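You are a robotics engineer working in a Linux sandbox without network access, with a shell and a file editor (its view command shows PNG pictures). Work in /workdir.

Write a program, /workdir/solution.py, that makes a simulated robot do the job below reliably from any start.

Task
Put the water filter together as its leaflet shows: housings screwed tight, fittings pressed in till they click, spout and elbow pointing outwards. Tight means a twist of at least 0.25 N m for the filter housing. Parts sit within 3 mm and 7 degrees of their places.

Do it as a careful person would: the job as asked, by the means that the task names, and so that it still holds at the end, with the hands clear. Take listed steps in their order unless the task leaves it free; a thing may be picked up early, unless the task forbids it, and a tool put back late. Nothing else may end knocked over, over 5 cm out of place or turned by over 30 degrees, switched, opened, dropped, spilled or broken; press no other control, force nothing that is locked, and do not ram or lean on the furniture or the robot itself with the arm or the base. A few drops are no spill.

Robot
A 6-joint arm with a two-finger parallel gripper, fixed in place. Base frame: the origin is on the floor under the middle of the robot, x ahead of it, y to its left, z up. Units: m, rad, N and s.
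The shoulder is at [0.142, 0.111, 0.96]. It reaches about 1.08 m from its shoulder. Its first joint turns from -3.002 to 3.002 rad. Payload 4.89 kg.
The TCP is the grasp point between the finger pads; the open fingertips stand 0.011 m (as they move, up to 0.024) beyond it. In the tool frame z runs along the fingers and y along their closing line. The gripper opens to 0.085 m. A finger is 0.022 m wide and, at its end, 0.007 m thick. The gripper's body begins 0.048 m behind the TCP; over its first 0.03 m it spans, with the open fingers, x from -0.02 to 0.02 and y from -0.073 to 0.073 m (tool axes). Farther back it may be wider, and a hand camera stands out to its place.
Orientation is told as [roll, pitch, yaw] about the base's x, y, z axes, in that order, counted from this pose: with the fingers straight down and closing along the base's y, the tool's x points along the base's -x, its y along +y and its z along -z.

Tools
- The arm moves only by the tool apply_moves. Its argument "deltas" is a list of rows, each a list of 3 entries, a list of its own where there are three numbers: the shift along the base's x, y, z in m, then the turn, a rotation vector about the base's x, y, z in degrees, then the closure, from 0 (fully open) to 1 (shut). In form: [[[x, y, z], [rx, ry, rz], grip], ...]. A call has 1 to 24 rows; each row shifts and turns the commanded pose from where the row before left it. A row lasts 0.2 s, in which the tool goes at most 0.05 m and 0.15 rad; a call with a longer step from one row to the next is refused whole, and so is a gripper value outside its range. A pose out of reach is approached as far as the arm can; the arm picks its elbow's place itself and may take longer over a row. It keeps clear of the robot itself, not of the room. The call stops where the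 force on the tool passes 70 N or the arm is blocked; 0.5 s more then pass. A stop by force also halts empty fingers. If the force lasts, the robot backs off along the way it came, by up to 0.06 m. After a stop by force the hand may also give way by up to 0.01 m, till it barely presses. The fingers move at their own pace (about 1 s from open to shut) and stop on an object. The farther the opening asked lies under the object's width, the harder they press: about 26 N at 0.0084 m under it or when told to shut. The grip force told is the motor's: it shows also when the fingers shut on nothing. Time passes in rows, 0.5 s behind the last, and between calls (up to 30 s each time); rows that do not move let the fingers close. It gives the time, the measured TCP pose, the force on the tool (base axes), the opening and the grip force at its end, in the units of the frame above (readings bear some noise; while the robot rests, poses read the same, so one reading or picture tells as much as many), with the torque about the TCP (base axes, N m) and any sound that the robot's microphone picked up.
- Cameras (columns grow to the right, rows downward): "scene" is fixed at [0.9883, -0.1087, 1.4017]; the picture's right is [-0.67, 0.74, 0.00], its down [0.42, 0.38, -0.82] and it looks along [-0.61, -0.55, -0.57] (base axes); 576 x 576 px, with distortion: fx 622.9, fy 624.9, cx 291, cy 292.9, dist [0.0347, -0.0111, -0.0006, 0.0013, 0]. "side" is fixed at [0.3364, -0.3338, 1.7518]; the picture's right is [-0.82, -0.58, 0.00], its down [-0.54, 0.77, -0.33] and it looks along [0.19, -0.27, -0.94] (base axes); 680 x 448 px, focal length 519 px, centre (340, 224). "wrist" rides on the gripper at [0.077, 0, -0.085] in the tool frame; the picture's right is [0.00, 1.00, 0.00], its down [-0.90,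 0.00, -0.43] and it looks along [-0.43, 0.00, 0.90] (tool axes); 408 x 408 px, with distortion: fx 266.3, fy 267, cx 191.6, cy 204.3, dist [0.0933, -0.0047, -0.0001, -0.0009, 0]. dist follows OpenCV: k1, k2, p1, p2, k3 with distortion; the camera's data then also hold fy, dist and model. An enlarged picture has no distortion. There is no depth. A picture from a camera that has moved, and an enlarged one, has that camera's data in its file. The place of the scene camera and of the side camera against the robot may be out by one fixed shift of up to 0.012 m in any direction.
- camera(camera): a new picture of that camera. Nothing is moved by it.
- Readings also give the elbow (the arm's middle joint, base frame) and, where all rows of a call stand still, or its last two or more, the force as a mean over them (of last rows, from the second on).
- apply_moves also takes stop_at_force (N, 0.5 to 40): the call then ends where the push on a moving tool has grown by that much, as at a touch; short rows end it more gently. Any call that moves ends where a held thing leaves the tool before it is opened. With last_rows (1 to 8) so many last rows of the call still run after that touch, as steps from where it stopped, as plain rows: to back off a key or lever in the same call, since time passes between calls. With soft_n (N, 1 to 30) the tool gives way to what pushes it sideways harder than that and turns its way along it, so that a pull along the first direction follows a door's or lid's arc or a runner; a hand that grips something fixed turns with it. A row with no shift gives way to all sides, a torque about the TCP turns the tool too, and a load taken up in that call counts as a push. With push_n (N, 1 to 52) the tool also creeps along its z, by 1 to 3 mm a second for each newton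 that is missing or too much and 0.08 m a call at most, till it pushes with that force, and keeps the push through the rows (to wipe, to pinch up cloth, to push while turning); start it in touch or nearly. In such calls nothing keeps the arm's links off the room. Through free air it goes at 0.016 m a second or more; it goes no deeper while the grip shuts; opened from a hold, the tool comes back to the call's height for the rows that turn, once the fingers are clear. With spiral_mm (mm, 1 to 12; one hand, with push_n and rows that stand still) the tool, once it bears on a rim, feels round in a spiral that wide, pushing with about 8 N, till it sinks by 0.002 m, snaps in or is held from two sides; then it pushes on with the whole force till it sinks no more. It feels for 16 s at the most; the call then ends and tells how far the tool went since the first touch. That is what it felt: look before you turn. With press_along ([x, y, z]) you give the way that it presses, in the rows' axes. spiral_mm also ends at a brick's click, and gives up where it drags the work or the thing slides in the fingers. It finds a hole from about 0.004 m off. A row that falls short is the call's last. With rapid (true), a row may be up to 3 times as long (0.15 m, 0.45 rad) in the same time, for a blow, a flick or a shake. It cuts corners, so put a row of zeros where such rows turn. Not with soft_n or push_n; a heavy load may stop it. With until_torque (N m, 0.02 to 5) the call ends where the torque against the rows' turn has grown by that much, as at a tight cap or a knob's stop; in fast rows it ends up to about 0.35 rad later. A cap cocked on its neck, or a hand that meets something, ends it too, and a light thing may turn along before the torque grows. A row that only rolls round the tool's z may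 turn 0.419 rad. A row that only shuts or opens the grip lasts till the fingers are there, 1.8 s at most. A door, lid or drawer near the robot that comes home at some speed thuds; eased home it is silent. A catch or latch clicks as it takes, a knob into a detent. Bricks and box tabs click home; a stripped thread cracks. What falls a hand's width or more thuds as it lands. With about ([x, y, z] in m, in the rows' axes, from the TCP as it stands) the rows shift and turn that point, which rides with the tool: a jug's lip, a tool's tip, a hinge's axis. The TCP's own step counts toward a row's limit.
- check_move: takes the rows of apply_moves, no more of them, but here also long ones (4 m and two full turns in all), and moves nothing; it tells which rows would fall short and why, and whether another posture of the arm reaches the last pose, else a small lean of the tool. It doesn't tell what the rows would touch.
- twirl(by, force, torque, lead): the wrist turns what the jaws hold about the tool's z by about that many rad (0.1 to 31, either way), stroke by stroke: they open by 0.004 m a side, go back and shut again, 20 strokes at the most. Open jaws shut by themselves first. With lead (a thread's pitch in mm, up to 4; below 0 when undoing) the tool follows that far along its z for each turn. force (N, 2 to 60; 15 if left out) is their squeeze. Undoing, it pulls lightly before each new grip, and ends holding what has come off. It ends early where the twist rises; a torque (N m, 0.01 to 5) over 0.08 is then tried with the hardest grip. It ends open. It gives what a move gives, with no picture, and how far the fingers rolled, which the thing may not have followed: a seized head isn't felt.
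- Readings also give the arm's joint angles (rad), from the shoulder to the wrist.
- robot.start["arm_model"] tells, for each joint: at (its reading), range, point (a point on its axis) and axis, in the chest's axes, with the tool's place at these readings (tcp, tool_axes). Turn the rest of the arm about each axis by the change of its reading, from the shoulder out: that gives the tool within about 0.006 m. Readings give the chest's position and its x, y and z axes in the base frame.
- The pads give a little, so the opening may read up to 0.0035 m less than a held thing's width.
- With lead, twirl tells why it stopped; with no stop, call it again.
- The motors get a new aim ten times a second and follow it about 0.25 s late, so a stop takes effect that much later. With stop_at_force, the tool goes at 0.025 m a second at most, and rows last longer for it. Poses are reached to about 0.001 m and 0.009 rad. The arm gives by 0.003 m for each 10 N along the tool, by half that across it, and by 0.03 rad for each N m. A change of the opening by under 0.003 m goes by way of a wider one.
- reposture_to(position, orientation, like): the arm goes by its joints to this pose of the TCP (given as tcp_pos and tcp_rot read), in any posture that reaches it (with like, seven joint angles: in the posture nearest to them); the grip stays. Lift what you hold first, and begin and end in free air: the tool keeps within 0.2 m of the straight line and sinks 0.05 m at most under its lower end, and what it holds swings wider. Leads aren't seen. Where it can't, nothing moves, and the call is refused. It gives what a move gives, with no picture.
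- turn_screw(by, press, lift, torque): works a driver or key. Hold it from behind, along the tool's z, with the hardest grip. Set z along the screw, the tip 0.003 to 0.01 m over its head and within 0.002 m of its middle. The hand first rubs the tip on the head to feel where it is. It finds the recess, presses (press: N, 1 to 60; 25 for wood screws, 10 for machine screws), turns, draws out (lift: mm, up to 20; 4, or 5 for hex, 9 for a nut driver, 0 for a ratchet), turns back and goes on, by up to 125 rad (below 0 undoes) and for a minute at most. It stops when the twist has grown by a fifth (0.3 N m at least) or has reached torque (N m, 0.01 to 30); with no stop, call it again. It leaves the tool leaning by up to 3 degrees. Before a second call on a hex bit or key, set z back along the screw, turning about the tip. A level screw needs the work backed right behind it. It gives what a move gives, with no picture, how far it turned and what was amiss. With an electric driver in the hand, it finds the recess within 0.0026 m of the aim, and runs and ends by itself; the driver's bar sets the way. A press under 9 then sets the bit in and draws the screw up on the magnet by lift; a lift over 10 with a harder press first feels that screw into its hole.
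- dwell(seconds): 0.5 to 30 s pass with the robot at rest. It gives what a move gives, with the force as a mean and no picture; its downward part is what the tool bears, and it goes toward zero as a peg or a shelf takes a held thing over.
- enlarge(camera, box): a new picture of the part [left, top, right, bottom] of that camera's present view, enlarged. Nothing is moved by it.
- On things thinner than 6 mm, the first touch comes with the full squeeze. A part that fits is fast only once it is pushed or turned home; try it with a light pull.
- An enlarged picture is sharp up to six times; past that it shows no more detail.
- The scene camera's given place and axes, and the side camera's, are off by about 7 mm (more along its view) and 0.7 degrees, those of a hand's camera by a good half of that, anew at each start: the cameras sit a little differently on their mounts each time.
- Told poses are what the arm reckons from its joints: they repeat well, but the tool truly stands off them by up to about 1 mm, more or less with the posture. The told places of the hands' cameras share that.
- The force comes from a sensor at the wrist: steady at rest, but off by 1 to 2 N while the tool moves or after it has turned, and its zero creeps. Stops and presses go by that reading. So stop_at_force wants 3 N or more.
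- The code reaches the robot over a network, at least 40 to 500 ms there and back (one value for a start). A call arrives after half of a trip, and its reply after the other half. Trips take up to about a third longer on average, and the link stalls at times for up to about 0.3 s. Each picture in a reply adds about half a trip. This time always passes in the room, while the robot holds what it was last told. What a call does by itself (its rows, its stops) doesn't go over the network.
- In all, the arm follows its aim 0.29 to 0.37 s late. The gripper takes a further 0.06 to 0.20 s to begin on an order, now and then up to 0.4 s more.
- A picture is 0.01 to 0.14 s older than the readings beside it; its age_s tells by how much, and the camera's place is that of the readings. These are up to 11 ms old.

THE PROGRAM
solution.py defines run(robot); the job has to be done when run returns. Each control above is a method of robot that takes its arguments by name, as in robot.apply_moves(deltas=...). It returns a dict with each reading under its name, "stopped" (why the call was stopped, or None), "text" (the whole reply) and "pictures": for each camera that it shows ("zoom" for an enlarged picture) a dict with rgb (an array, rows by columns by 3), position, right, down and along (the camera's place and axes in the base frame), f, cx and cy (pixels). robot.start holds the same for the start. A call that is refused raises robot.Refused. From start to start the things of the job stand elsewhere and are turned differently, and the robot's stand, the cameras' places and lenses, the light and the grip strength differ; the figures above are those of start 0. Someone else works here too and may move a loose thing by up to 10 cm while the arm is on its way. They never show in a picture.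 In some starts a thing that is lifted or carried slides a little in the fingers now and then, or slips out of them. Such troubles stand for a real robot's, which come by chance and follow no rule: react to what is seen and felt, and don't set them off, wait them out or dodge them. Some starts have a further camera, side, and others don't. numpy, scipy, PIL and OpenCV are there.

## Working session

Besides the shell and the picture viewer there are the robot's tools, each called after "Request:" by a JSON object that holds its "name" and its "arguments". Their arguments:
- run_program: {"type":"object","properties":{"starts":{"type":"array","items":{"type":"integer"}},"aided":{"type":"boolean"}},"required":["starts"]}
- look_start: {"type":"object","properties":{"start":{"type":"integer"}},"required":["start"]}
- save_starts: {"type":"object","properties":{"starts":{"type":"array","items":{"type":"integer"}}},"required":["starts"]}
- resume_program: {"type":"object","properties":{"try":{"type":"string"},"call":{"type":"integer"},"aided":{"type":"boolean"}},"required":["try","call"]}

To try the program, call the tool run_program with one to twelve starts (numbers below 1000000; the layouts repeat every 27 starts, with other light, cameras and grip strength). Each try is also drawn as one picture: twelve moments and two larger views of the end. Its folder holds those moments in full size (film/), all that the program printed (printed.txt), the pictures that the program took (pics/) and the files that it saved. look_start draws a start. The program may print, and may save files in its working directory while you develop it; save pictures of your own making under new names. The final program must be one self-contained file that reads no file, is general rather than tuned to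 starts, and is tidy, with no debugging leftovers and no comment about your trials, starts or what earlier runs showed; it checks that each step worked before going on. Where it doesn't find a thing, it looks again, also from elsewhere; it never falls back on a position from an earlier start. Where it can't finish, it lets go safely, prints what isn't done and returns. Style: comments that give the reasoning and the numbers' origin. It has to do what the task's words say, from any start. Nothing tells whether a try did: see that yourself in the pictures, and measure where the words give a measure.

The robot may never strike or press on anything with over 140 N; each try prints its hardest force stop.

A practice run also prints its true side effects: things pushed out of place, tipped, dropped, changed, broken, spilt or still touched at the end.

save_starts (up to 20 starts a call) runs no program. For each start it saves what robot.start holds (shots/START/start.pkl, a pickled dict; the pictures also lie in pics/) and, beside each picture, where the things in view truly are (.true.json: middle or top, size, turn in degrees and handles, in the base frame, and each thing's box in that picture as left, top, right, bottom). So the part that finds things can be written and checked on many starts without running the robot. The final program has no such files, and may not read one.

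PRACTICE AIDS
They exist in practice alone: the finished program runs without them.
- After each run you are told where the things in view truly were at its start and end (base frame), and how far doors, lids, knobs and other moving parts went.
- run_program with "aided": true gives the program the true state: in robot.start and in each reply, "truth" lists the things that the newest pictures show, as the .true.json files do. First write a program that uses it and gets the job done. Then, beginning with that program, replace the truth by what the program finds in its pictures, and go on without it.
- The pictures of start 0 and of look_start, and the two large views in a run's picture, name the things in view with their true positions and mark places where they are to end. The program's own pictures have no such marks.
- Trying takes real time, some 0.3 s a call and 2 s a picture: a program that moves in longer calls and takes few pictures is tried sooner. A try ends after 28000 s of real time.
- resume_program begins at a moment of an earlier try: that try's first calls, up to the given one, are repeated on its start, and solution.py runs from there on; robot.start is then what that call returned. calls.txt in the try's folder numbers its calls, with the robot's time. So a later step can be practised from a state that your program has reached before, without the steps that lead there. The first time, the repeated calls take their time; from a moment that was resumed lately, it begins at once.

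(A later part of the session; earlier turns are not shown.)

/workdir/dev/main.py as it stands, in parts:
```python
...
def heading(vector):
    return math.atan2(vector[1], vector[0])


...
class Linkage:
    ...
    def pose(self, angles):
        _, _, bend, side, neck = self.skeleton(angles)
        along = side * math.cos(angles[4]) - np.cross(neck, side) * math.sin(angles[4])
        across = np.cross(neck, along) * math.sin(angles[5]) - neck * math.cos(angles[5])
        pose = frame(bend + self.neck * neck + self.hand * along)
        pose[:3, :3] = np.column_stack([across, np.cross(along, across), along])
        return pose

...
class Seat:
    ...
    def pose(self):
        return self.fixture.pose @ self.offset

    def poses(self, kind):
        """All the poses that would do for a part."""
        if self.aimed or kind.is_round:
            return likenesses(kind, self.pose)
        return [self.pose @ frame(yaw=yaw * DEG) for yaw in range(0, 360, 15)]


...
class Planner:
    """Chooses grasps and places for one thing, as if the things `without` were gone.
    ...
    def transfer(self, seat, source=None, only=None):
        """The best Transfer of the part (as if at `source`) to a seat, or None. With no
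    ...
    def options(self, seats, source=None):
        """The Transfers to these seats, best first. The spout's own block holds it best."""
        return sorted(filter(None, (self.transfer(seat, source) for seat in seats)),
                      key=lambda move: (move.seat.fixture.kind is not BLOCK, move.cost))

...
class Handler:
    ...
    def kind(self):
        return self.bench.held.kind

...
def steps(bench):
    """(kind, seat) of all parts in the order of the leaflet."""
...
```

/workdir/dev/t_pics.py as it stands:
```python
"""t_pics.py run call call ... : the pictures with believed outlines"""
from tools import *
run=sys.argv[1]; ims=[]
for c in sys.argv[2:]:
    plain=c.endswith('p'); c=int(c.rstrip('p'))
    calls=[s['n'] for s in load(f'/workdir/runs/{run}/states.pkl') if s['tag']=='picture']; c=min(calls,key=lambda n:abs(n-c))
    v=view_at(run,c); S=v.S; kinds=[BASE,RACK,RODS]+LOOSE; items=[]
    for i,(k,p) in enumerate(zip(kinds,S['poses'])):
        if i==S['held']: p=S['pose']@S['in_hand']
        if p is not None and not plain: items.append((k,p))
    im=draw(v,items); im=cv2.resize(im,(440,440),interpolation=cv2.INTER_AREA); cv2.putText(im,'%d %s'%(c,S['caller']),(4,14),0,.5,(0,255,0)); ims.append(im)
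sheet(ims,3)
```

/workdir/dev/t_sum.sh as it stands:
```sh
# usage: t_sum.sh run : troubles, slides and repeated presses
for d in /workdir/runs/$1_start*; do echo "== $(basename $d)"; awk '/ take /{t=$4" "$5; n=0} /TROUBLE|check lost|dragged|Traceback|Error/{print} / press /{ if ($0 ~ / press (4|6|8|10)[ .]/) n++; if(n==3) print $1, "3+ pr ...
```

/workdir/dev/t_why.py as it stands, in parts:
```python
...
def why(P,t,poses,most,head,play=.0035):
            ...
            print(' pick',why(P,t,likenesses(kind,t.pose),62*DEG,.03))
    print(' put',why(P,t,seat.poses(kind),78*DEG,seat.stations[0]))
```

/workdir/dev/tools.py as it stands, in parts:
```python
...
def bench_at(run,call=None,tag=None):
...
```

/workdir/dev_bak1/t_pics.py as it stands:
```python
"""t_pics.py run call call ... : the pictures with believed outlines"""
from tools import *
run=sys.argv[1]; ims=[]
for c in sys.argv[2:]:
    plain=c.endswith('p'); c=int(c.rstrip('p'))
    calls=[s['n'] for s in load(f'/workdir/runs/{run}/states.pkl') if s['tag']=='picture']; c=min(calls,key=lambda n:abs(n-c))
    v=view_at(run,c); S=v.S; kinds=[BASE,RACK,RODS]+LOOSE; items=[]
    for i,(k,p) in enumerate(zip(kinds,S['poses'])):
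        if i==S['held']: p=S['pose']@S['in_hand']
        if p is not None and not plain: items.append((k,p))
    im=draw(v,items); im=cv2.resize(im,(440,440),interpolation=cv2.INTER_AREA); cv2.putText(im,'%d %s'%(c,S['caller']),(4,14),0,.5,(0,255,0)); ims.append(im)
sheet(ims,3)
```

Request:
{"name": "run_program", "arguments": {"starts": [12,14,16,27,29,31,32,34], "aided": true}}

```text
start 12: the program ran to its end; ended at 1548 s after 724 calls; force stops 0; side effects: none; picture: runs/026_start12/film.png
truly, at the start (base frame, m): filter base middle [0.55, 0.445, 0.771], turned -90.0 degrees; housing seal middle [0.697, 0.507, 0.743], turned -135.0 degrees; sediment cartridge middle [0.475, 0.692, 0.789], turned -110.0 degrees; cartridge bung middle [0.649, 0.596, 0.749], turned -16.0 degrees; housing seal middle [0.729, 0.191, 0.743], turned -62.0 degrees; carbon cartridge middle [0.569, 0.691, 0.789], turned -115.0 degrees; cartridge bung middle [0.568, 0.625, 0.749], turned 31.0 degrees; housing seal middle [0.731, 0.395, 0.743], turned -70.0 degrees; mineral cartridge middle [0.412, 0.716, 0.789], turned 1.0 degrees; cartridge bung middle [0.566, 0.213, 0.749], turned 100.0 degrees; filter housing middle [0.459, 0.206, 0.809], turned -142.0 degrees; filter housing middle [0.734, 0.277, 0.809], turned -106.0 degrees; filter housing middle [0.632, 0.252, 0.809], turned -86.0 degrees; inlet elbow middle [0.442, 0.615, 0.749], turned -177.0 degrees; pressure meter middle [0.344, 0.317, 0.76], turned 103.0 degrees; flush stopper middle [0.513, 0.273, 0.756], turned 147.0 degrees
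truly, at the end (base frame, m): filter base middle [0.549, 0.445, 0.771], turned -91.0 degrees; housing seal middle [0.577, 0.532, 0.771], turned -130.0 degrees; sediment cartridge middle [0.577, 0.532, 0.837], turned -106.0 degrees; cartridge bung middle [0.577, 0.445, 0.886], turned 9.0 degrees; housing seal middle [0.575, 0.356, 0.771], turned 179.0 degrees; carbon cartridge middle [0.577, 0.445, 0.837], turned -154.0 degrees; cartridge bung middle [0.577, 0.532, 0.886], turned 15.0 degrees; housing seal middle [0.577, 0.444, 0.771], turned -57.0 degrees; mineral cartridge middle [0.576, 0.357, 0.837], turned -41.0 degrees; cartridge bung middle [0.576, 0.357, 0.886], turned -39.0 degrees; filter housing middle [0.576, 0.444, 0.844], turned -138.0 degrees; filter housing middle [0.575, 0.356, 0.844], turned -103.0 degrees; filter housing middle [0.578, 0.532, 0.844], turned -78.0 degrees; inlet elbow middle [0.511, 0.563, 0.79], turned -91.0 degrees; pressure meter middle [0.51, 0.5, 0.789], turned 69.0 degrees; flush stopper middle [0.509, 0.445, 0.785], turned 85.0 degrees
carbon cartridge: stopped in row 8: the held thing left the tool; the commanded pose is now the measured one
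valve: stopped in row 10: the held thing left the tool; the commanded pose is now the measured one
spout: it met nothing where its seat should be
The filter is assembled.
sim 1548 real 1578

start 14: the program ran to its end; ended at 1280 s after 525 calls; force stops 0; side effects: none; picture: runs/026_start14/film.png
truly, at the start (base frame, m): filter base middle [0.407, -0.709, 0.771], turned -74.0 degrees; housing seal middle [0.564, -0.823, 0.743], turned -16.0 degrees; sediment cartridge middle [0.557, -0.565, 0.789], turned 3.0 degrees; cartridge bung middle [0.61, -0.456, 0.749], turned 81.0 degrees; housing seal middle [0.718, -0.728, 0.743], turned -5.0 degrees; carbon cartridge middle [0.579, -0.625, 0.789], turned 163.0 degrees; cartridge bung middle [0.579, -0.7, 0.749], turned 63.0 degrees; housing seal middle [0.248, -0.886, 0.743], turned -48.0 degrees; mineral cartridge middle [0.646, -0.679, 0.789], turned -47.0 degrees; cartridge bung middle [0.711, -0.573, 0.749], turned 115.0 degrees; filter housing middle [0.244, -0.563, 0.809], turned -176.0 degrees; filter housing middle [0.25, -0.656, 0.809], turned 95.0 degrees; filter housing middle [0.242, -0.755, 0.809], turned 1.0 degrees; inlet elbow middle [0.348, -0.441, 0.749], turned 74.0 degrees; pressure meter middle [0.204, -0.488, 0.76], turned 135.0 degrees; flush stopper middle [0.432, -0.432, 0.756], turned 2.0 degrees
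truly, at the end (base frame, m): filter base middle [0.408, -0.708, 0.771], turned -74.0 degrees; housing seal middle [0.458, -0.785, 0.771], turned 14.0 degrees; sediment cartridge middle [0.41, -0.617, 0.837], turned -9.0 degrees; cartridge bung middle [0.458, -0.785, 0.886], turned 97.0 degrees; housing seal middle [0.434, -0.701, 0.771], turned 12.0 degrees; carbon cartridge middle [0.435, -0.7, 0.837], turned 146.0 degrees; cartridge bung middle [0.434, -0.701, 0.886], turned 9.0 degrees; housing seal middle [0.41, -0.616, 0.771], turned 42.0 degrees; mineral cartridge middle [0.458, -0.785, 0.837], turned -60.0 degrees; cartridge bung middle [0.41, -0.617, 0.886], turned 86.0 degrees; filter housing middle [0.458, -0.786, 0.844], turned -174.0 degrees; filter housing middle [0.41, -0.616, 0.844], turned 97.0 degrees; filter housing middle [0.434, -0.701, 0.844], turned 8.0 degrees; inlet elbow middle [0.348, -0.441, 0.749], turned 74.0 degrees; pressure meter middle [0.355, -0.666, 0.789], turned -146.0 degrees; flush stopper middle [0.37, -0.719, 0.785], turned 76.0 degrees
spout: found no way to take it
spout: found no way to take it
spout: found no way to take it
spout: found no way to take it
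Not done: spout, inlet elbow
sim 1280 real 1309

start 16: the program ran to its end; ended at 1295 s after 547 calls; force stops 0; side effects: none; picture: runs/026_start16/film.png
truly, at the start (base frame, m): filter base middle [0.548, 0.495, 0.771], turned -89.0 degrees; housing seal middle [0.717, 0.599, 0.743], turned 49.0 degrees; sediment cartridge middle [0.566, 0.773, 0.789], turned 137.0 degrees; cartridge bung middle [0.447, 0.688, 0.749], turned -6.0 degrees; housing seal middle [0.711, 0.487, 0.743], turned -152.0 degrees; carbon cartridge middle [0.616, 0.688, 0.789], turned -89.0 degrees; cartridge bung middle [0.677, 0.557, 0.749], turned 136.0 degrees; housing seal middle [0.682, 0.407, 0.743], turned -91.0 degrees; mineral cartridge middle [0.519, 0.678, 0.789], turned 97.0 degrees; cartridge bung middle [0.426, 0.411, 0.749], turned 60.0 degrees; filter housing middle [0.47, 0.282, 0.809], turned -129.0 degrees; filter housing middle [0.576, 0.281, 0.809], turned -75.0 degrees; filter housing middle [0.688, 0.318, 0.809], turned -148.0 degrees; inlet elbow middle [0.343, 0.568, 0.749], turned 111.0 degrees; pressure meter middle [0.354, 0.44, 0.76], turned 65.0 degrees; flush stopper middle [0.437, 0.552, 0.756], turned 87.0 degrees
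truly, at the end (base frame, m): filter base middle [0.547, 0.494, 0.771], turned -90.0 degrees; housing seal middle [0.574, 0.494, 0.771], turned 20.0 degrees; sediment cartridge middle [0.574, 0.583, 0.837], turned 129.0 degrees; cartridge bung middle [0.574, 0.582, 0.886], turned -5.0 degrees; housing seal middle [0.574, 0.582, 0.771], turned -136.0 degrees; carbon cartridge middle [0.574, 0.494, 0.837], turned -104.0 degrees; cartridge bung middle [0.574, 0.494, 0.886], turned 103.0 degrees; housing seal middle [0.575, 0.406, 0.771], turned 164.0 degrees; mineral cartridge middle [0.575, 0.406, 0.837], turned 82.0 degrees; cartridge bung middle [0.575, 0.406, 0.886], turned 83.0 degrees; filter housing middle [0.574, 0.494, 0.844], turned -128.0 degrees; filter housing middle [0.575, 0.406, 0.844], turned -72.0 degrees; filter housing middle [0.574, 0.582, 0.844], turned -128.0 degrees; inlet elbow middle [0.507, 0.612, 0.79], turned -91.0 degrees; pressure meter middle [0.507, 0.549, 0.789], turned 29.0 degrees; flush stopper middle [0.507, 0.494, 0.785], turned 81.0 degrees
The filter is assembled.
sim 1295 real 1311

start 27: the program ran to its end; ended at 1411 s after 649 calls; force stops 0; side effects: none; picture: runs/026_start27/film.png
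truly, at the start (base frame, m): filter base middle [0.462, -0.661, 0.771], turned 1.0 degrees; housing seal middle [0.439, -0.829, 0.743], turned -57.0 degrees; sediment cartridge middle [0.626, -0.461, 0.789], turned -9.0 degrees; cartridge bung middle [0.538, -0.524, 0.749], turned 61.0 degrees; housing seal middle [0.35, -0.812, 0.743], turned -27.0 degrees; carbon cartridge middle [0.674, -0.726, 0.789], turned 112.0 degrees; cartridge bung middle [0.485, -0.821, 0.749], turned 136.0 degrees; housing seal middle [0.216, -0.825, 0.743], turned -139.0 degrees; mineral cartridge middle [0.733, -0.547, 0.789], turned -125.0 degrees; cartridge bung middle [0.297, -0.646, 0.749], turned -169.0 degrees; filter housing middle [0.135, -0.508, 0.809], turned -10.0 degrees; filter housing middle [0.204, -0.644, 0.809], turned 75.0 degrees; filter housing middle [0.226, -0.728, 0.809], turned -9.0 degrees; inlet elbow middle [0.639, -0.595, 0.749], turned -80.0 degrees; pressure meter middle [0.264, -0.56, 0.76], turned -112.0 degrees; flush stopper middle [0.287, -0.812, 0.756], turned 102.0 degrees
truly, at the end (base frame, m): filter base middle [0.461, -0.658, 0.771], turned 1.0 degrees; housing seal middle [0.549, -0.63, 0.771], turned 20.0 degrees; sediment cartridge middle [0.373, -0.634, 0.837], turned -26.0 degrees; cartridge bung middle [0.373, -0.634, 0.886], turned 81.0 degrees; housing seal middle [0.373, -0.634, 0.771], turned -55.0 degrees; carbon cartridge middle [0.461, -0.632, 0.837], turned 91.0 degrees; cartridge bung middle [0.548, -0.63, 0.886], turned 88.0 degrees; housing seal middle [0.461, -0.632, 0.771], turned -77.0 degrees; mineral cartridge middle [0.548, -0.63, 0.837], turned -135.0 degrees; cartridge bung middle [0.461, -0.632, 0.886], turned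 156.0 degrees; filter housing middle [0.549, -0.63, 0.844], turned 21.0 degrees; filter housing middle [0.373, -0.633, 0.844], turned 76.0 degrees; filter housing middle [0.461, -0.631, 0.844], turned 17.0 degrees; inlet elbow middle [0.344, -0.701, 0.79], turned 1.0 degrees; pressure meter middle [0.407, -0.7, 0.789], turned 30.0 degrees; flush stopper middle [0.462, -0.698, 0.785], turned -81.0 degrees
spout: the spout is not where it was
The filter is assembled.
sim 1411 real 1459

start 29: the program ran to its end; ended at 1173 s after 549 calls; force stops 0; side effects: none; picture: runs/026_start29/film.png
truly, at the start (base frame, m): filter base middle [0.445, -0.65, 0.771], turned 180.0 degrees; housing seal middle [0.505, -0.831, 0.743], turned 113.0 degrees; sediment cartridge middle [0.63, -0.716, 0.789], turned 53.0 degrees; cartridge bung middle [0.721, -0.69, 0.749], turned 65.0 degrees; housing seal middle [0.402, -0.795, 0.743], turned 16.0 degrees; carbon cartridge middle [0.685, -0.549, 0.789], turned -131.0 degrees; cartridge bung middle [0.405, -0.436, 0.749], turned 126.0 degrees; housing seal middle [0.251, -0.833, 0.743], turned 87.0 degrees; mineral cartridge middle [0.698, -0.468, 0.789], turned -160.0 degrees; cartridge bung middle [0.491, -0.553, 0.749], turned 27.0 degrees; filter housing middle [0.2, -0.485, 0.809], turned -174.0 degrees; filter housing middle [0.219, -0.586, 0.809], turned -69.0 degrees; filter housing middle [0.171, -0.69, 0.809], turned -3.0 degrees; inlet elbow middle [0.243, -0.732, 0.749], turned -24.0 degrees; pressure meter middle [0.302, -0.766, 0.76], turned 37.0 degrees; flush stopper middle [0.604, -0.462, 0.763], turned 151.0 degrees
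truly, at the end (base frame, m): filter base middle [0.445, -0.651, 0.771], turned 179.0 degrees; housing seal middle [0.356, -0.676, 0.771], turned 110.0 degrees; sediment cartridge middle [0.532, -0.681, 0.837], turned 49.0 degrees; cartridge bung middle [0.356, -0.676, 0.886], turned 36.0 degrees; housing seal middle [0.532, -0.681, 0.771], turned 28.0 degrees; carbon cartridge middle [0.445, -0.678, 0.837], turned -157.0 degrees; cartridge bung middle [0.532, -0.681, 0.886], turned 153.0 degrees; housing seal middle [0.444, -0.678, 0.771], turned 103.0 degrees; mineral cartridge middle [0.356, -0.676, 0.837], turned 172.0 degrees; cartridge bung middle [0.444, -0.678, 0.886], turned 36.0 degrees; filter housing middle [0.356, -0.676, 0.844], turned -158.0 degrees; filter housing middle [0.532, -0.68, 0.844], turned -63.0 degrees; filter housing middle [0.444, -0.678, 0.844], turned 18.0 degrees; inlet elbow middle [0.564, -0.614, 0.79], turned 180.0 degrees; pressure meter middle [0.5, -0.612, 0.789], turned -6.0 degrees; flush stopper middle [0.446, -0.611, 0.785], turned 147.0 degrees
The filter is assembled.
sim 1173 real 1257

start 31: the program ran to its end; ended at 1195 s after 529 calls; force stops 0; side effects: none; picture: runs/026_start31/film.png
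truly, at the start (base frame, m): filter base middle [0.55, 0.495, 0.771], turned -90.0 degrees; housing seal middle [0.699, 0.631, 0.743], turned -100.0 degrees; sediment cartridge middle [0.404, 0.805, 0.789], turned 66.0 degrees; cartridge bung middle [0.439, 0.536, 0.749], turned -100.0 degrees; housing seal middle [0.715, 0.492, 0.743], turned 126.0 degrees; carbon cartridge middle [0.588, 0.674, 0.789], turned 171.0 degrees; cartridge bung middle [0.687, 0.525, 0.749], turned 77.0 degrees; housing seal middle [0.688, 0.371, 0.743], turned 24.0 degrees; mineral cartridge middle [0.516, 0.715, 0.789], turned 125.0 degrees; cartridge bung middle [0.352, 0.714, 0.749], turned 10.0 degrees; filter housing middle [0.408, 0.271, 0.809], turned 93.0 degrees; filter housing middle [0.57, 0.269, 0.809], turned -84.0 degrees; filter housing middle [0.711, 0.28, 0.809], turned 74.0 degrees; inlet elbow middle [0.338, 0.645, 0.749], turned -142.0 degrees; pressure meter middle [0.453, 0.712, 0.76], turned -4.0 degrees; flush stopper middle [0.447, 0.476, 0.756], turned -31.0 degrees
truly, at the end (base frame, m): filter base middle [0.549, 0.495, 0.771], turned -90.0 degrees; housing seal middle [0.575, 0.407, 0.771], turned -157.0 degrees; sediment cartridge middle [0.576, 0.582, 0.837], turned 54.0 degrees; cartridge bung middle [0.576, 0.407, 0.886], turned -69.0 degrees; housing seal middle [0.576, 0.494, 0.771], turned -175.0 degrees; carbon cartridge middle [0.576, 0.495, 0.837], turned 157.0 degrees; cartridge bung middle [0.576, 0.495, 0.886], turned 53.0 degrees; housing seal middle [0.575, 0.583, 0.771], turned 8.0 degrees; mineral cartridge middle [0.577, 0.407, 0.837], turned 102.0 degrees; cartridge bung middle [0.576, 0.582, 0.886], turned -2.0 degrees; filter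 housing middle [0.576, 0.407, 0.844], turned 102.0 degrees; filter housing middle [0.576, 0.495, 0.844], turned -71.0 degrees; filter housing middle [0.575, 0.583, 0.844], turned 96.0 degrees; inlet elbow middle [0.508, 0.613, 0.79], turned -89.0 degrees; pressure meter middle [0.509, 0.55, 0.789], turned -83.0 degrees; flush stopper middle [0.509, 0.495, 0.785], turned -33.0 degrees
The filter is assembled.
sim 1195 real 1225

start 32: the program ran to its end; ended at 263 s after 134 calls; force stops 0; side effects: none; picture: runs/026_start32/film.png
truly, at the start (base frame, m): filter base middle [0.559, 0.439, 0.771], turned 88.0 degrees; housing seal middle [0.714, 0.549, 0.743], turned 115.0 degrees; sediment cartridge middle [0.612, 0.621, 0.789], turned 122.0 degrees; cartridge bung middle [0.634, 0.682, 0.749], turned 73.0 degrees; housing seal middle [0.706, 0.434, 0.743], turned -106.0 degrees; carbon cartridge middle [0.482, 0.612, 0.789], turned -177.0 degrees; cartridge bung middle [0.719, 0.434, 0.749], turned -98.0 degrees; housing seal middle [0.697, 0.35, 0.743], turned -165.0 degrees; mineral cartridge middle [0.511, 0.738, 0.789], turned -102.0 degrees; cartridge bung middle [0.452, 0.458, 0.749], turned 8.0 degrees; filter housing middle [0.515, 0.245, 0.809], turned -112.0 degrees; filter housing middle [0.612, 0.223, 0.809], turned 156.0 degrees; filter housing middle [0.728, 0.233, 0.809], turned -173.0 degrees; inlet elbow middle [0.451, 0.389, 0.749], turned 148.0 degrees; pressure meter middle [0.398, 0.199, 0.76], turned 118.0 degrees; flush stopper middle [0.444, 0.289, 0.756], turned -118.0 degrees
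truly, at the end (base frame, m): filter base middle [0.559, 0.439, 0.771], turned 88.0 degrees; housing seal middle [0.714, 0.549, 0.743], turned 115.0 degrees; sediment cartridge middle [0.612, 0.621, 0.789], turned 122.0 degrees; cartridge bung middle [0.634, 0.682, 0.749], turned 73.0 degrees; housing seal middle [0.706, 0.434, 0.743], turned -106.0 degrees; carbon cartridge middle [0.482, 0.612, 0.789], turned -177.0 degrees; cartridge bung middle [0.719, 0.434, 0.749], turned -98.0 degrees; housing seal middle [0.529, 0.352, 0.771], turned 180.0 degrees; mineral cartridge middle [0.511, 0.738, 0.789], turned -102.0 degrees; cartridge bung middle [0.452, 0.458, 0.749], turned 8.0 degrees; filter housing middle [0.515, 0.245, 0.809], turned -112.0 degrees; filter housing middle [0.612, 0.223, 0.809], turned 156.0 degrees; filter housing middle [0.728, 0.233, 0.809], turned -173.0 degrees; inlet elbow middle [0.451, 0.389, 0.749], turned 148.0 degrees; pressure meter middle [0.398, 0.199, 0.76], turned 118.0 degrees; flush stopper middle [0.444, 0.289, 0.756], turned -118.0 degrees
seal: the bung is in the way
seal: the bung is in the way
seal: the bung is in the way
seal: the bung is in the way
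Not done: seal, seal, sediment cartridge, carbon cartridge, mineral cartridge, bung, bung, bung, housing, housing, housing, pressure meter, flush stopper, valve, spout, inlet elbow
sim 262 real 313

start 34: the program ran to its end; ended at 1171 s after 559 calls; force stops 0; side effects: none; picture: runs/026_start34/film.png
truly, at the start (base frame, m): filter base middle [0.374, -0.585, 0.771], turned 177.0 degrees; housing seal middle [0.682, -0.495, 0.743], turned -100.0 degrees; sediment cartridge middle [0.363, -0.722, 0.789], turned 150.0 degrees; cartridge bung middle [0.327, -0.386, 0.749], turned -35.0 degrees; housing seal middle [0.178, -0.839, 0.743], turned -70.0 degrees; carbon cartridge middle [0.634, -0.416, 0.789], turned -4.0 degrees; cartridge bung middle [0.69, -0.674, 0.749], turned -171.0 degrees; housing seal middle [0.258, -0.727, 0.743], turned 178.0 degrees; mineral cartridge middle [0.571, -0.555, 0.789], turned -154.0 degrees; cartridge bung middle [0.436, -0.479, 0.749], turned -164.0 degrees; filter housing middle [0.154, -0.473, 0.809], turned -167.0 degrees; filter housing middle [0.147, -0.597, 0.809], turned -63.0 degrees; filter housing middle [0.178, -0.679, 0.809], turned 179.0 degrees; inlet elbow middle [0.675, -0.576, 0.749], turned 8.0 degrees; pressure meter middle [0.18, -0.385, 0.76], turned 163.0 degrees; flush stopper middle [0.475, -0.388, 0.756], turned -7.0 degrees
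truly, at the end (base frame, m): filter base middle [0.374, -0.583, 0.771], turned 176.0 degrees; housing seal middle [0.372, -0.61, 0.771], turned -88.0 degrees; sediment cartridge middle [0.459, -0.617, 0.837], turned 161.0 degrees; cartridge bung middle [0.459, -0.617, 0.886], turned -8.0 degrees; housing seal middle [0.284, -0.604, 0.771], turned 16.0 degrees; carbon cartridge middle [0.372, -0.611, 0.837], turned -30.0 degrees; cartridge bung middle [0.284, -0.604, 0.886], turned 141.0 degrees; housing seal middle [0.46, -0.617, 0.771], turned 154.0 degrees; mineral cartridge middle [0.284, -0.605, 0.837], turned -177.0 degrees; cartridge bung middle [0.372, -0.611, 0.886], turned -147.0 degrees; filter housing middle [0.284, -0.604, 0.844], turned -143.0 degrees; filter housing middle [0.372, -0.61, 0.844], turned -45.0 degrees; filter housing middle [0.46, -0.617, 0.844], turned -166.0 degrees; inlet elbow middle [0.495, -0.552, 0.79], turned 175.0 degrees; pressure meter middle [0.432, -0.548, 0.789], turned -172.0 degrees; flush stopper middle [0.377, -0.544, 0.785], turned -31.0 degrees
seal: stopped in row 7: the held thing left the tool; the commanded pose is now the measured one
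The filter is assembled.
sim 1171 real 1240
```

```bash
cd /workdir/dev; export OMP_NUM_THREADS=1; sh t_sum.sh 026; grep -n "spout" ../runs/026_start14/log.txt | cut -c1-150; tail -22 ../runs/026_start32/log.txt | cut -c1-150; grep INIT ../runs/026_start32/log.txt | grep -E "bung|seal"; grep INIT ../runs/021_start5/log.txt | grep -E "bung|seal"
```

```text
== 026_start12
 167 302 TROUBLE in bring stopped in row 8: the held thing left the tool; the commanded pose is now the measured one
 458 1018 TROUBLE in bring stopped in row 10: the held thing left the tool; the commanded pose is now the measured one
 566 1226 watch best 0.79 slid [0.9 -1.0 -9.0] [-1.0 -0.3 1.2] open 12.2 
 569 1234 TROUBLE in press it met nothing where its seat should be
 602 1301 watch best 0.41 slid [-2.5 -0.8 -0.6] [-0.6 1.3 -1.0] open 12.9 
== 026_start14
 474 1135 TROUBLE in advance found no way to take it
 489 1177 TROUBLE in advance found no way to take it
 504 1220 TROUBLE in advance found no way to take it
 519 1262 TROUBLE in advance found no way to take it
== 026_start16
 514 1234 watch best 0.82 slid [-0.8 -1.1 -4.5] [0.8 -0.6 1.8] open 36.0 err[-0.4 -0.6 -1.7] tilt 1/3
== 026_start27
 257 472 watch best 0.84 slid [1.4 -2.3 -0.3] [-0.9 -0.5 0.5] open 21.6 err[1.4 0.4 -1.0] tilt 1/1
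272 3+ presses bung cost
 455 1023 TROUBLE in advance the spout is not where it was
 510 1107 check lost ['spout block']
== 026_start29
412 3+ presses flush stopper
515 3+ presses inlet elbow
== 026_start31
== 026_start32
 92 168 TROUBLE in advance the bung is in the way
 104 197 TROUBLE in advance the bung is in the way
 116 226 TROUBLE in advance the bung is in the way
 128 254 TROUBLE in advance the bung is in the way
== 026_start34
 75 118 TROUBLE in bring stopped in row 7: the held thing left the tool; the commanded pose is now the measured one
 481 1026 watch best 0.79 slid [-0.6 0.0 -14.1] [0.0 0.6 0.1] open 12.1 
1:  47   86 study spout True best 0.89 moved[0.3 0.2 -2.0]
12:  62  113 INIT spout block [655.4 -824.7 755.0]
13:  62  113 INIT spout [620.0 -820.5 846.2]
43: 116  229 study spout True best 0.85 moved[0.0 -0.1 0.2]
44: 116  229 take spout cost 1.8 1,180,53,0 lean 39,37 play 0.006 -> ('spout block', '[0.0 0.0 15.8]')
181: 474 1135 study spout True best 0.69 moved[-2.1 3.2 -2.5]
184: 489 1177 study spout True best 0.71 moved[0.0 -0.1 -0.0]
187: 504 1220 study spout True best 0.71 moved[0.1 -0.0 -0.4]
190: 519 1262 study spout True best 0.71 moved[0.0 -0.0 -0.0]
192: 519 1262 MOUNT spout False real 1296
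  77  134   watch best 0.81 slid [0.0 0.0 0.0] [-0.0 0.0 -0.0] open 54.7 err[0.2 0.9 -1.8] tilt 0/1
  78  134   sight [-0.5 -0.1]
  80  142   press 4 left [-0.1 -0.4 -0.4] F [-0.4 0.2 0.2] []
  84  148   sight [-0.2 -0.0]
  84  148   inspect ok best 0.91 err[0.0 0.9 -0.2] tilt 0/0
  84  148 MOUNT seal True real 213
  88  160 study seal True best 0.92 moved[-0.2 -0.3 0.0]err[0.4 -0.1 -0.2] tilt 0/0
  92  168 study bung True best 0.95 moved[-0.6 -0.3 -0.0]err[-0.4 1.0 0.5] tilt 180/180
  92  168 TROUBLE in advance the bung is in the way
  96  177   base best 0.77 [-0.1 -0.1] 0.0 err[0.1 0.7 0.0] tilt 0/0
 100  189 study seal True best 0.93 moved[0.1 0.1 0.0]err[0.5 0.1 -0.2] tilt 0/0
 104  197 study bung True best 0.94 moved[-0.1 0.1 0.0]err[-0.4 1.0 0.5] tilt 180/180
 104  197 TROUBLE in advance the bung is in the way
 108  206   base best 0.78 [-0.2 -0.1] 0.0 err[-0.1 0.6 0.0] tilt 0/0
 112  218 study seal True best 0.93 moved[-0.2 0.0 -0.0]err[0.3 0.1 -0.2] tilt 0/0
 116  226 study bung True best 0.96 moved[0.1 -0.1 0.0]err[-0.3 0.9 0.5] tilt 180/180
 116  226 TROUBLE in advance the bung is in the way
 120  235   base best 0.79 [0.1 0.2] -0.0 err[0.0 0.8 0.0] tilt 0/0
 124  247 study seal True best 0.93 moved[0.1 -0.1 0.0]err[0.4 -0.0 -0.2] tilt 0/0
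 128  254 study bung True best 0.96 moved[-0.0 -0.0 0.0]err[-0.3 0.9 0.5] tilt 180/180
 128  254 TROUBLE in advance the bung is in the way
 128  254 MOUNT seal False real 306
  62  103 INIT bung [719.2 435.2 749.5]err[0.2 1.2 0.5] tilt 180/180
  62  103 INIT bung [452.4 458.8 749.5]err[0.4 0.8 0.5] tilt 0/0
  62  103 INIT bung [634.2 682.9 749.5]err[0.2 0.9 0.5] tilt 0/0
  62  103 INIT seal [714.4 550.0 742.8]err[0.4 1.0 -0.2] tilt 0/0
  62  103 INIT seal [706.6 434.3 742.8]err[0.6 0.3 -0.2] tilt 0/0
  62  103 INIT seal [697.0 351.2 742.8]err[0.0 1.2 -0.2] tilt 0/0
  61  104 INIT bung [633.8 683.9 749.5]err[-0.2 1.9 0.5] tilt 0/0
  61  104 INIT bung [719.2 436.2 749.5]err[0.2 2.2 0.5] tilt 180/180
  61  104 INIT bung [452.0 459.5 749.5]err[-0.0 1.5 0.5] tilt 0/0
  61  104 INIT seal [713.9 551.0 742.8]err[-0.1 2.0 -0.2] tilt 0/0
  61  104 INIT seal [696.9 352.0 742.8]err[-0.1 2.0 -0.2] tilt 0/0
  61  104 INIT seal [706.3 435.1 742.7]err[0.3 1.1 -0.3] tilt 0/0
```

```bash
cd /workdir/dev; export OMP_NUM_THREADS=1; sed -n '38,56p' ../runs/026_start14/log.txt | cut -c1-150; python t_why.py 026_start14 474; python t_pics.py 026_start14 116 473 474 119 127 128
```

```text
 103  200   press 4 left [-1.1 -0.1 -0.4] F [0.6 -0.5 1.0] []
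 107  207   sight [0.1 -0.5]
 107  207   inspect ok best 0.84 err[1.0 -0.7 -0.2] tilt 0/0
 107  207 MOUNT seal True real 259
 111  216 study seal True best 0.88 moved[0.1 0.2 0.0]err[0.4 -0.1 -0.2] tilt 0/0
 116  229 study spout True best 0.85 moved[0.0 -0.1 0.2]
 116  229 take spout cost 1.8 1,180,53,0 lean 39,37 play 0.006 -> ('spout block', '[0.0 0.0 15.8]')
 124  248   hover [-0.2 -0.4] open 12.2/12.0 settle [0.5 -0.5 0.0] [0.2 0.0 0.1] score 0.74 
 127  254   watch best 0.69 slid [0.0 0.0 0.0] [-0.0 0.0 0.0] open 12.2 
 128  254   sight [0.1 0.0]
 130  262   press 6 left [-0.8 0.3 -1.6] F [-0.3 0.3 0.7] []
 137  278 study seal True best 0.93 moved[0.6 -0.2 -0.0]err[1.0 -0.4 -0.2] tilt 0/0
 137  278 take seal cost 3.2 0,0,22,-10 lean 22,22 play 0.006 -> ('filter base', '[88.0 27.0 28.0]')
 146  295   hover [-0.6 0.2] open 54.1/54.5 settle [-0.2 -0.0 0.0] [0.2 0.6 -0.0] score 0.79 err[0.2 -0.2 -1.2] tilt 1/0
 149  300   watch best 0.84 slid [0.0 0.0 0.0] [0.0 -0.0 0.0] open 54.1 err[0.2 -0.2 -1.6] tilt 0/1
 150  300   sight [0.0 0.3]
 152  308   press 4 left [-0.0 -0.0 -0.3] F [0.4 -0.4 0.6] []
 156  313   sight [-0.1 0.2]
 156  313   inspect ok best 0.76 err[0.3 -0.2 -0.2] tilt 0/0
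dist 0.980 tilt 2.8 rack [-186.2  305.3  106.5]
 pick 0,0 head/itself/reach [22]; 0,0 itself [30]; 0,0 reach -60..15; 0,180 arm-housing/itself [-53]; 0,180 itself [-45, -38]; 0,180 reach [60]; 1,0 reach -150..-90; 1,180 OK 38..53; 2,60 reach -60..60; 2,90 reach -60..60; 2,120 reach -60..60; 2,240 reach -60..60; 2,270 reach -60..60; 2,300 reach -60..60; 3,20 head/itself/reach [-75]; 3,20 itself -60..-38; 3,20 reach -150..-90; 3,40 head/itself/reach [-75]; 3,40 itself -60..-45; 3,40 reach -135..-90; 3,140 itself 45..60; 3,140 reach 75..135; 3,160 itself 38..60; 3,160 reach 90..150; 3,200 itself 38..60; 3,200 reach 90..150; 3,220 head/itself/reach [75]; 3,220 itself 45..60; 3,220 reach 90..135; 3,320 itself [-45]; 3,320 reach -135..-53; 3,340 head/reach [-75]; 3,340 reach -150..-38
 put 0,0 arm-housing/housing/meter [-53]; 0,0 arm-housing/meter [-60]; 0,0 housing -45..0; 0,0 reach 8..75; 0,0 table [-75]; 0,180 reach -75..75; 1,90 OK -60..-8; 1,90 head/reach [22]; 1,90 housing 0..15; 1,90 reach -75..75; 1,270 OK 22..60; 1,270 head/reach [-22]; 1,270 housing -15..15; 1,270 reach -75..75; 14,0 reach [-75, 75]; 15,0 reach [-75, 75]; 16,0 reach [-75, 75]; 17,0 reach [-75, 75]; 18,0 reach [-75, 75]; 34,0 reach [-105, 105]; 35,0 reach [-105, 105]; 36,0 reach [-105, 105]; 37,0 reach [-105, 105]; 38,0 reach [-105, 105]
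```

View /workdir/m.png

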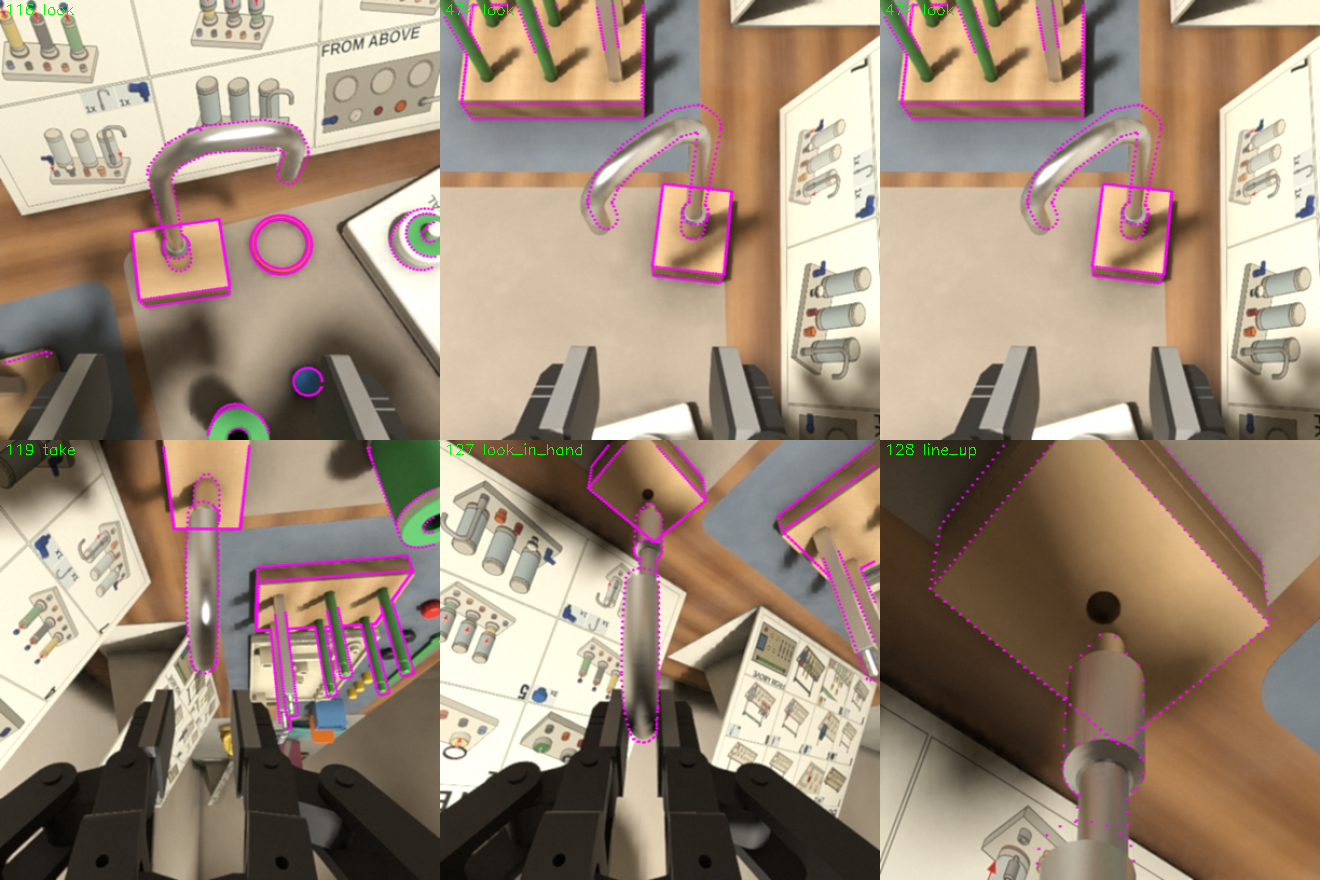

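```bash
cd /workdir/dev; export OMP_NUM_THREADS=1; sed -i "s/    print(' put',why(P,t,seat/    t=P.thing; print(' put',why(P,t,seat/" t_why.py; cat > x.py <<'E'
from t_why import *
b=bench_at('026_start14',474); t=[t for t in b.things if t.kind is SPOUT][0]; seat=list(steps(b))[15][1]
P=Planner(b,t)
print(why(P,t,seat.poses(SPOUT),78*DEG,seat.stations[0])[:700])
print(len(P.perches))
for m in P.options(P.perches):
    print(m.seat.fixture.kind.name,m.seat.offset[:3,3],m.cost,m.hold.family,heading(m.target.pose[:3,0])/DEG)
    print('   ',why(P,t,[m.target.pose],62*DEG,.03)[:200])
    print('   ok yaws',[round(heading(p[:3,0])/DEG) for p in m.seat.poses(SPOUT) if P.transfer(seat,p)])
E
python x.py
```

```text
0,0 OK -75..0; 0,0 reach 8..30; 0,180 reach -75..75; 1,0 OK -150..-105; 1,0 arm-housing [-165]; 1,0 reach [-90]; 1,180 reach 15..165; 2,60 arm-furn [-60]; 2,60 housing/itself [0]; 2,60 itself -53..-8; 2,60 reach -75..75; 2,90 head [22]; 2,90 housing/itself [8, 15]; 2,90 itself -60..0; 2,90 reach -75..75; 2,120 head/reach [-8]; 2,120 housing [30, 53]; 2,120 housing/itself [15, 22]; 2,120 itself [0, 8]; 2,120 reach -75..75; 2,240 arm-furn [60]; 2,240 housing/itself [0]; 2,240 itself 8..53; 2,240 reach -75..75; 2,270 head [-22]; 2,270 housing/itself [-15, -8]; 2,270 itself 0..60; 2,270 reach -75..75; 2,300 head/reach [8]; 2,300 housing -53..-30; 2,300 housing/itself [-22, -15]; 2,300 itself [-8
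5
spout block [0.     0.     0.0158] 1.3114965833492462 (0, 180, -38, np.float64(0.0)) 113.48211569179512
    0,0 reach -60..30; 0,180 OK [-45, -38]; 0,180 arm-housing [-60]; 0,180 itself [-53]; 0,180 reach [60]; 1,0 reach -150..-90; 1,180 OK 30..53; 2,60 arm-housing [53, 60]; 2,60 reach -60..30; 2,90 reach -
   ok yaws [-97, -82, -67, -52, -37, -22, -7]
rack [0.104  0.     0.0068] 1.310374264691352 (0, 180, -38, np.float64(0.0)) 105.05246590231114
    0,0 reach -60..30; 0,180 OK [-45, -38]; 0,180 head/itself/reach [-60]; 0,180 housing [60]; 0,180 itself [-53]; 1,0 reach -150..-90; 1,180 OK [45, 53]; 1,180 reach [30, 38]; 2,60 itself -60..60; 2,90 i
   ok yaws [-180, -165, -150, -135, -120, -105, -90, -75, -60, -45, -30, -15, 0, 15, 30, 45, 60, 75, 90, 120, 135, 150, 165]
rack [0.     0.     0.0068] 1.3115185395312174 (0, 180, -38, np.float64(0.0)) 120.05246590231116
    0,0 reach -60..30; 0,180 OK -45..60; 0,180 itself [-60, -53]; 1,0 reach -150..-90; 1,180 OK 30..53; 2,60 arm-furn/itself [60]; 2,60 itself -60..53; 2,90 housing/itself [53, 60]; 2,90 itself -53..30; 2
   ok yaws [-180, -165, -150, -135, -120, -105, -90, -75, -60, -45, -30, -15, 0, 15, 30, 45, 60, 75, 90, 105, 135, 150, 165]
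rack [0.156  0.     0.0068] 1.3116212312669995 (0, 180, -38, np.float64(0.0)) 105.05246590231114
    0,0 reach -60..30; 0,180 OK [-38, 60]; 0,180 reach -60..-45; 1,0 reach -150..-90; 1,180 OK [53]; 1,180 reach 30..45; 2,60 itself -60..30; 2,60 itself/reach [53]; 2,60 reach [60]; 2,90 itself -53..60; 
   ok yaws [-180, -165, -150, -135, -120, -105, -90, -75, -60, -45, -30, -15, 0, 15, 30, 45, 60, 75, 90, 120, 135, 150, 165]
rack [0.052  0.     0.0068] 1.312258780558797 (0, 180, -38, np.float64(0.0)) 105.05246590231114
    0,0 reach -60..30; 0,180 OK [-45, -38]; 0,180 housing [60]; 0,180 itself [-60, -53]; 1,0 reach -150..-90; 1,180 OK 30..53; 2,60 itself -60..60; 2,90 itself -60..60; 2,120 itself -53..60; 2,120 reach [
   ok yaws [-180, -165, -150, -135, -120, -105, -90, -75, -60, -45, -30, -15, 0, 15, 30, 45, 60, 75, 90, 135, 150, 165]
```

```bash
cd /workdir/dev; export OMP_NUM_THREADS=1; awk '$1>=552 && $1<=660' ../runs/026_start12/log.txt | cut -c1-150; python t_pics.py 026_start12 563 566 567 575 576 602
```

```text
 554 1197 study spout True best 0.83 moved[-0.4 -5.0 -2.1]
 554 1197 take spout cost 0.7 0,0,15,0 lean 17,15 play 0.006 -> ('filter base', '[110.0 -40.0 29.0]')
 563 1218   hover [0.8 0.6] open 12.2/12.0 settle [-1.4 -0.4 0.1] [-0.1 0.4 -0.9] score 0.67 
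 566 1226   watch best 0.79 slid [0.9 -1.0 -9.0] [-1.0 -0.3 1.2] open 12.2 
 567 1226   sight [-0.1 -0.1]
 569 1234 TROUBLE in press it met nothing where its seat should be
 572 1241   watch best 0.73 slid [-0.2 -1.1 -0.5] [-1.1 0.1 -0.2] open 12.2 
 573 1241   sight [0.9 -1.9]
 575 1246   press 4.0 left [0.4 0.8 3.8] F [-0.4 0.4 0.0] []
 587 1266   base best 0.76 [0.0 0.0] 0.0 err[-0.4 -0.6 -0.0] tilt 0/0
 591 1274 study spout True best 0.83 moved[-23.3 -39.7 -99.2]
 591 1274 take spout cost 3.5 3,140,90,4 lean 43,40 play 0.015 -> ('spout block', '[0.0 0.0 15.8]')
 599 1293   hover [-0.8 1.6] open 13.3/12.0 settle [-2.0 1.8 1.5] [0.6 0.2 -0.2] score 0.55 
 602 1301   watch best 0.41 slid [-2.5 -0.8 -0.6] [-0.6 1.3 -1.0] open 12.9 
 603 1301   sight [0.5 -1.9]
 605 1307   press 6 left [-0.2 0.2 3.0] F [-0.2 -0.2 0.3] []
 611 1319 study spout True best 0.78 moved[-31.4 -11.8 -100.4]
 611 1319 take spout cost 4.1 2,90,75,0 lean 17,75 play 0.006 -> ('rack', '[52.0 0.0 6.8]')
 619 1335   hover [-5.3 1.8] open 12.2/12.0 settle [-0.9 -0.7 0.0] [-0.4 0.4 -0.4] score 0.66 
 622 1343   watch best 0.64 slid [0.0 -0.0 0.0] [0.0 0.0 0.0] open 12.2 
 623 1343   sight [0.2 -0.5]
 625 1349   press 6 left [-0.0 0.0 -0.4] F [-0.4 0.5 -0.4] []
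 632 1363 study spout True best 0.79 moved[10.9 3.3 -3.3]
 632 1363 take spout cost 0.5 0,0,-8,0 lean 6,8 play 0.015 -> ('filter base', '[110.0 -40.0 29.0]')
 641 1383   hover [0.2 0.3] open 12.2/12.0 settle [-0.0 -0.0 -0.1] [0.0 0.1 -0.2] score 0.81 
 644 1388   watch best 0.90 slid [0.0 0.0 0.0] [-0.0 0.0 -0.0] open 12.2 
 645 1388   sight [-0.1 0.1]
 647 1395   press 10 left [0.1 -0.7 -0.5] F [0.5 -2.2 1.1] ['snap']
 651 1401   sight [-0.2 -1.5]
 651 1401   inspect ok best 0.66 
 651 1401 MOUNT spout True real 1457
 655 1409 study inlet elbow True best 0.81 moved[-0.5 -0.3 0.0]err[-0.3 -0.8 0.4] tilt 90/90
 655 1409 take inlet elbow cost 1.7 27,0,-90,4 lean 0,0 play 0.006 -> ('rack', '[169.8 281.5 9.4]')
```

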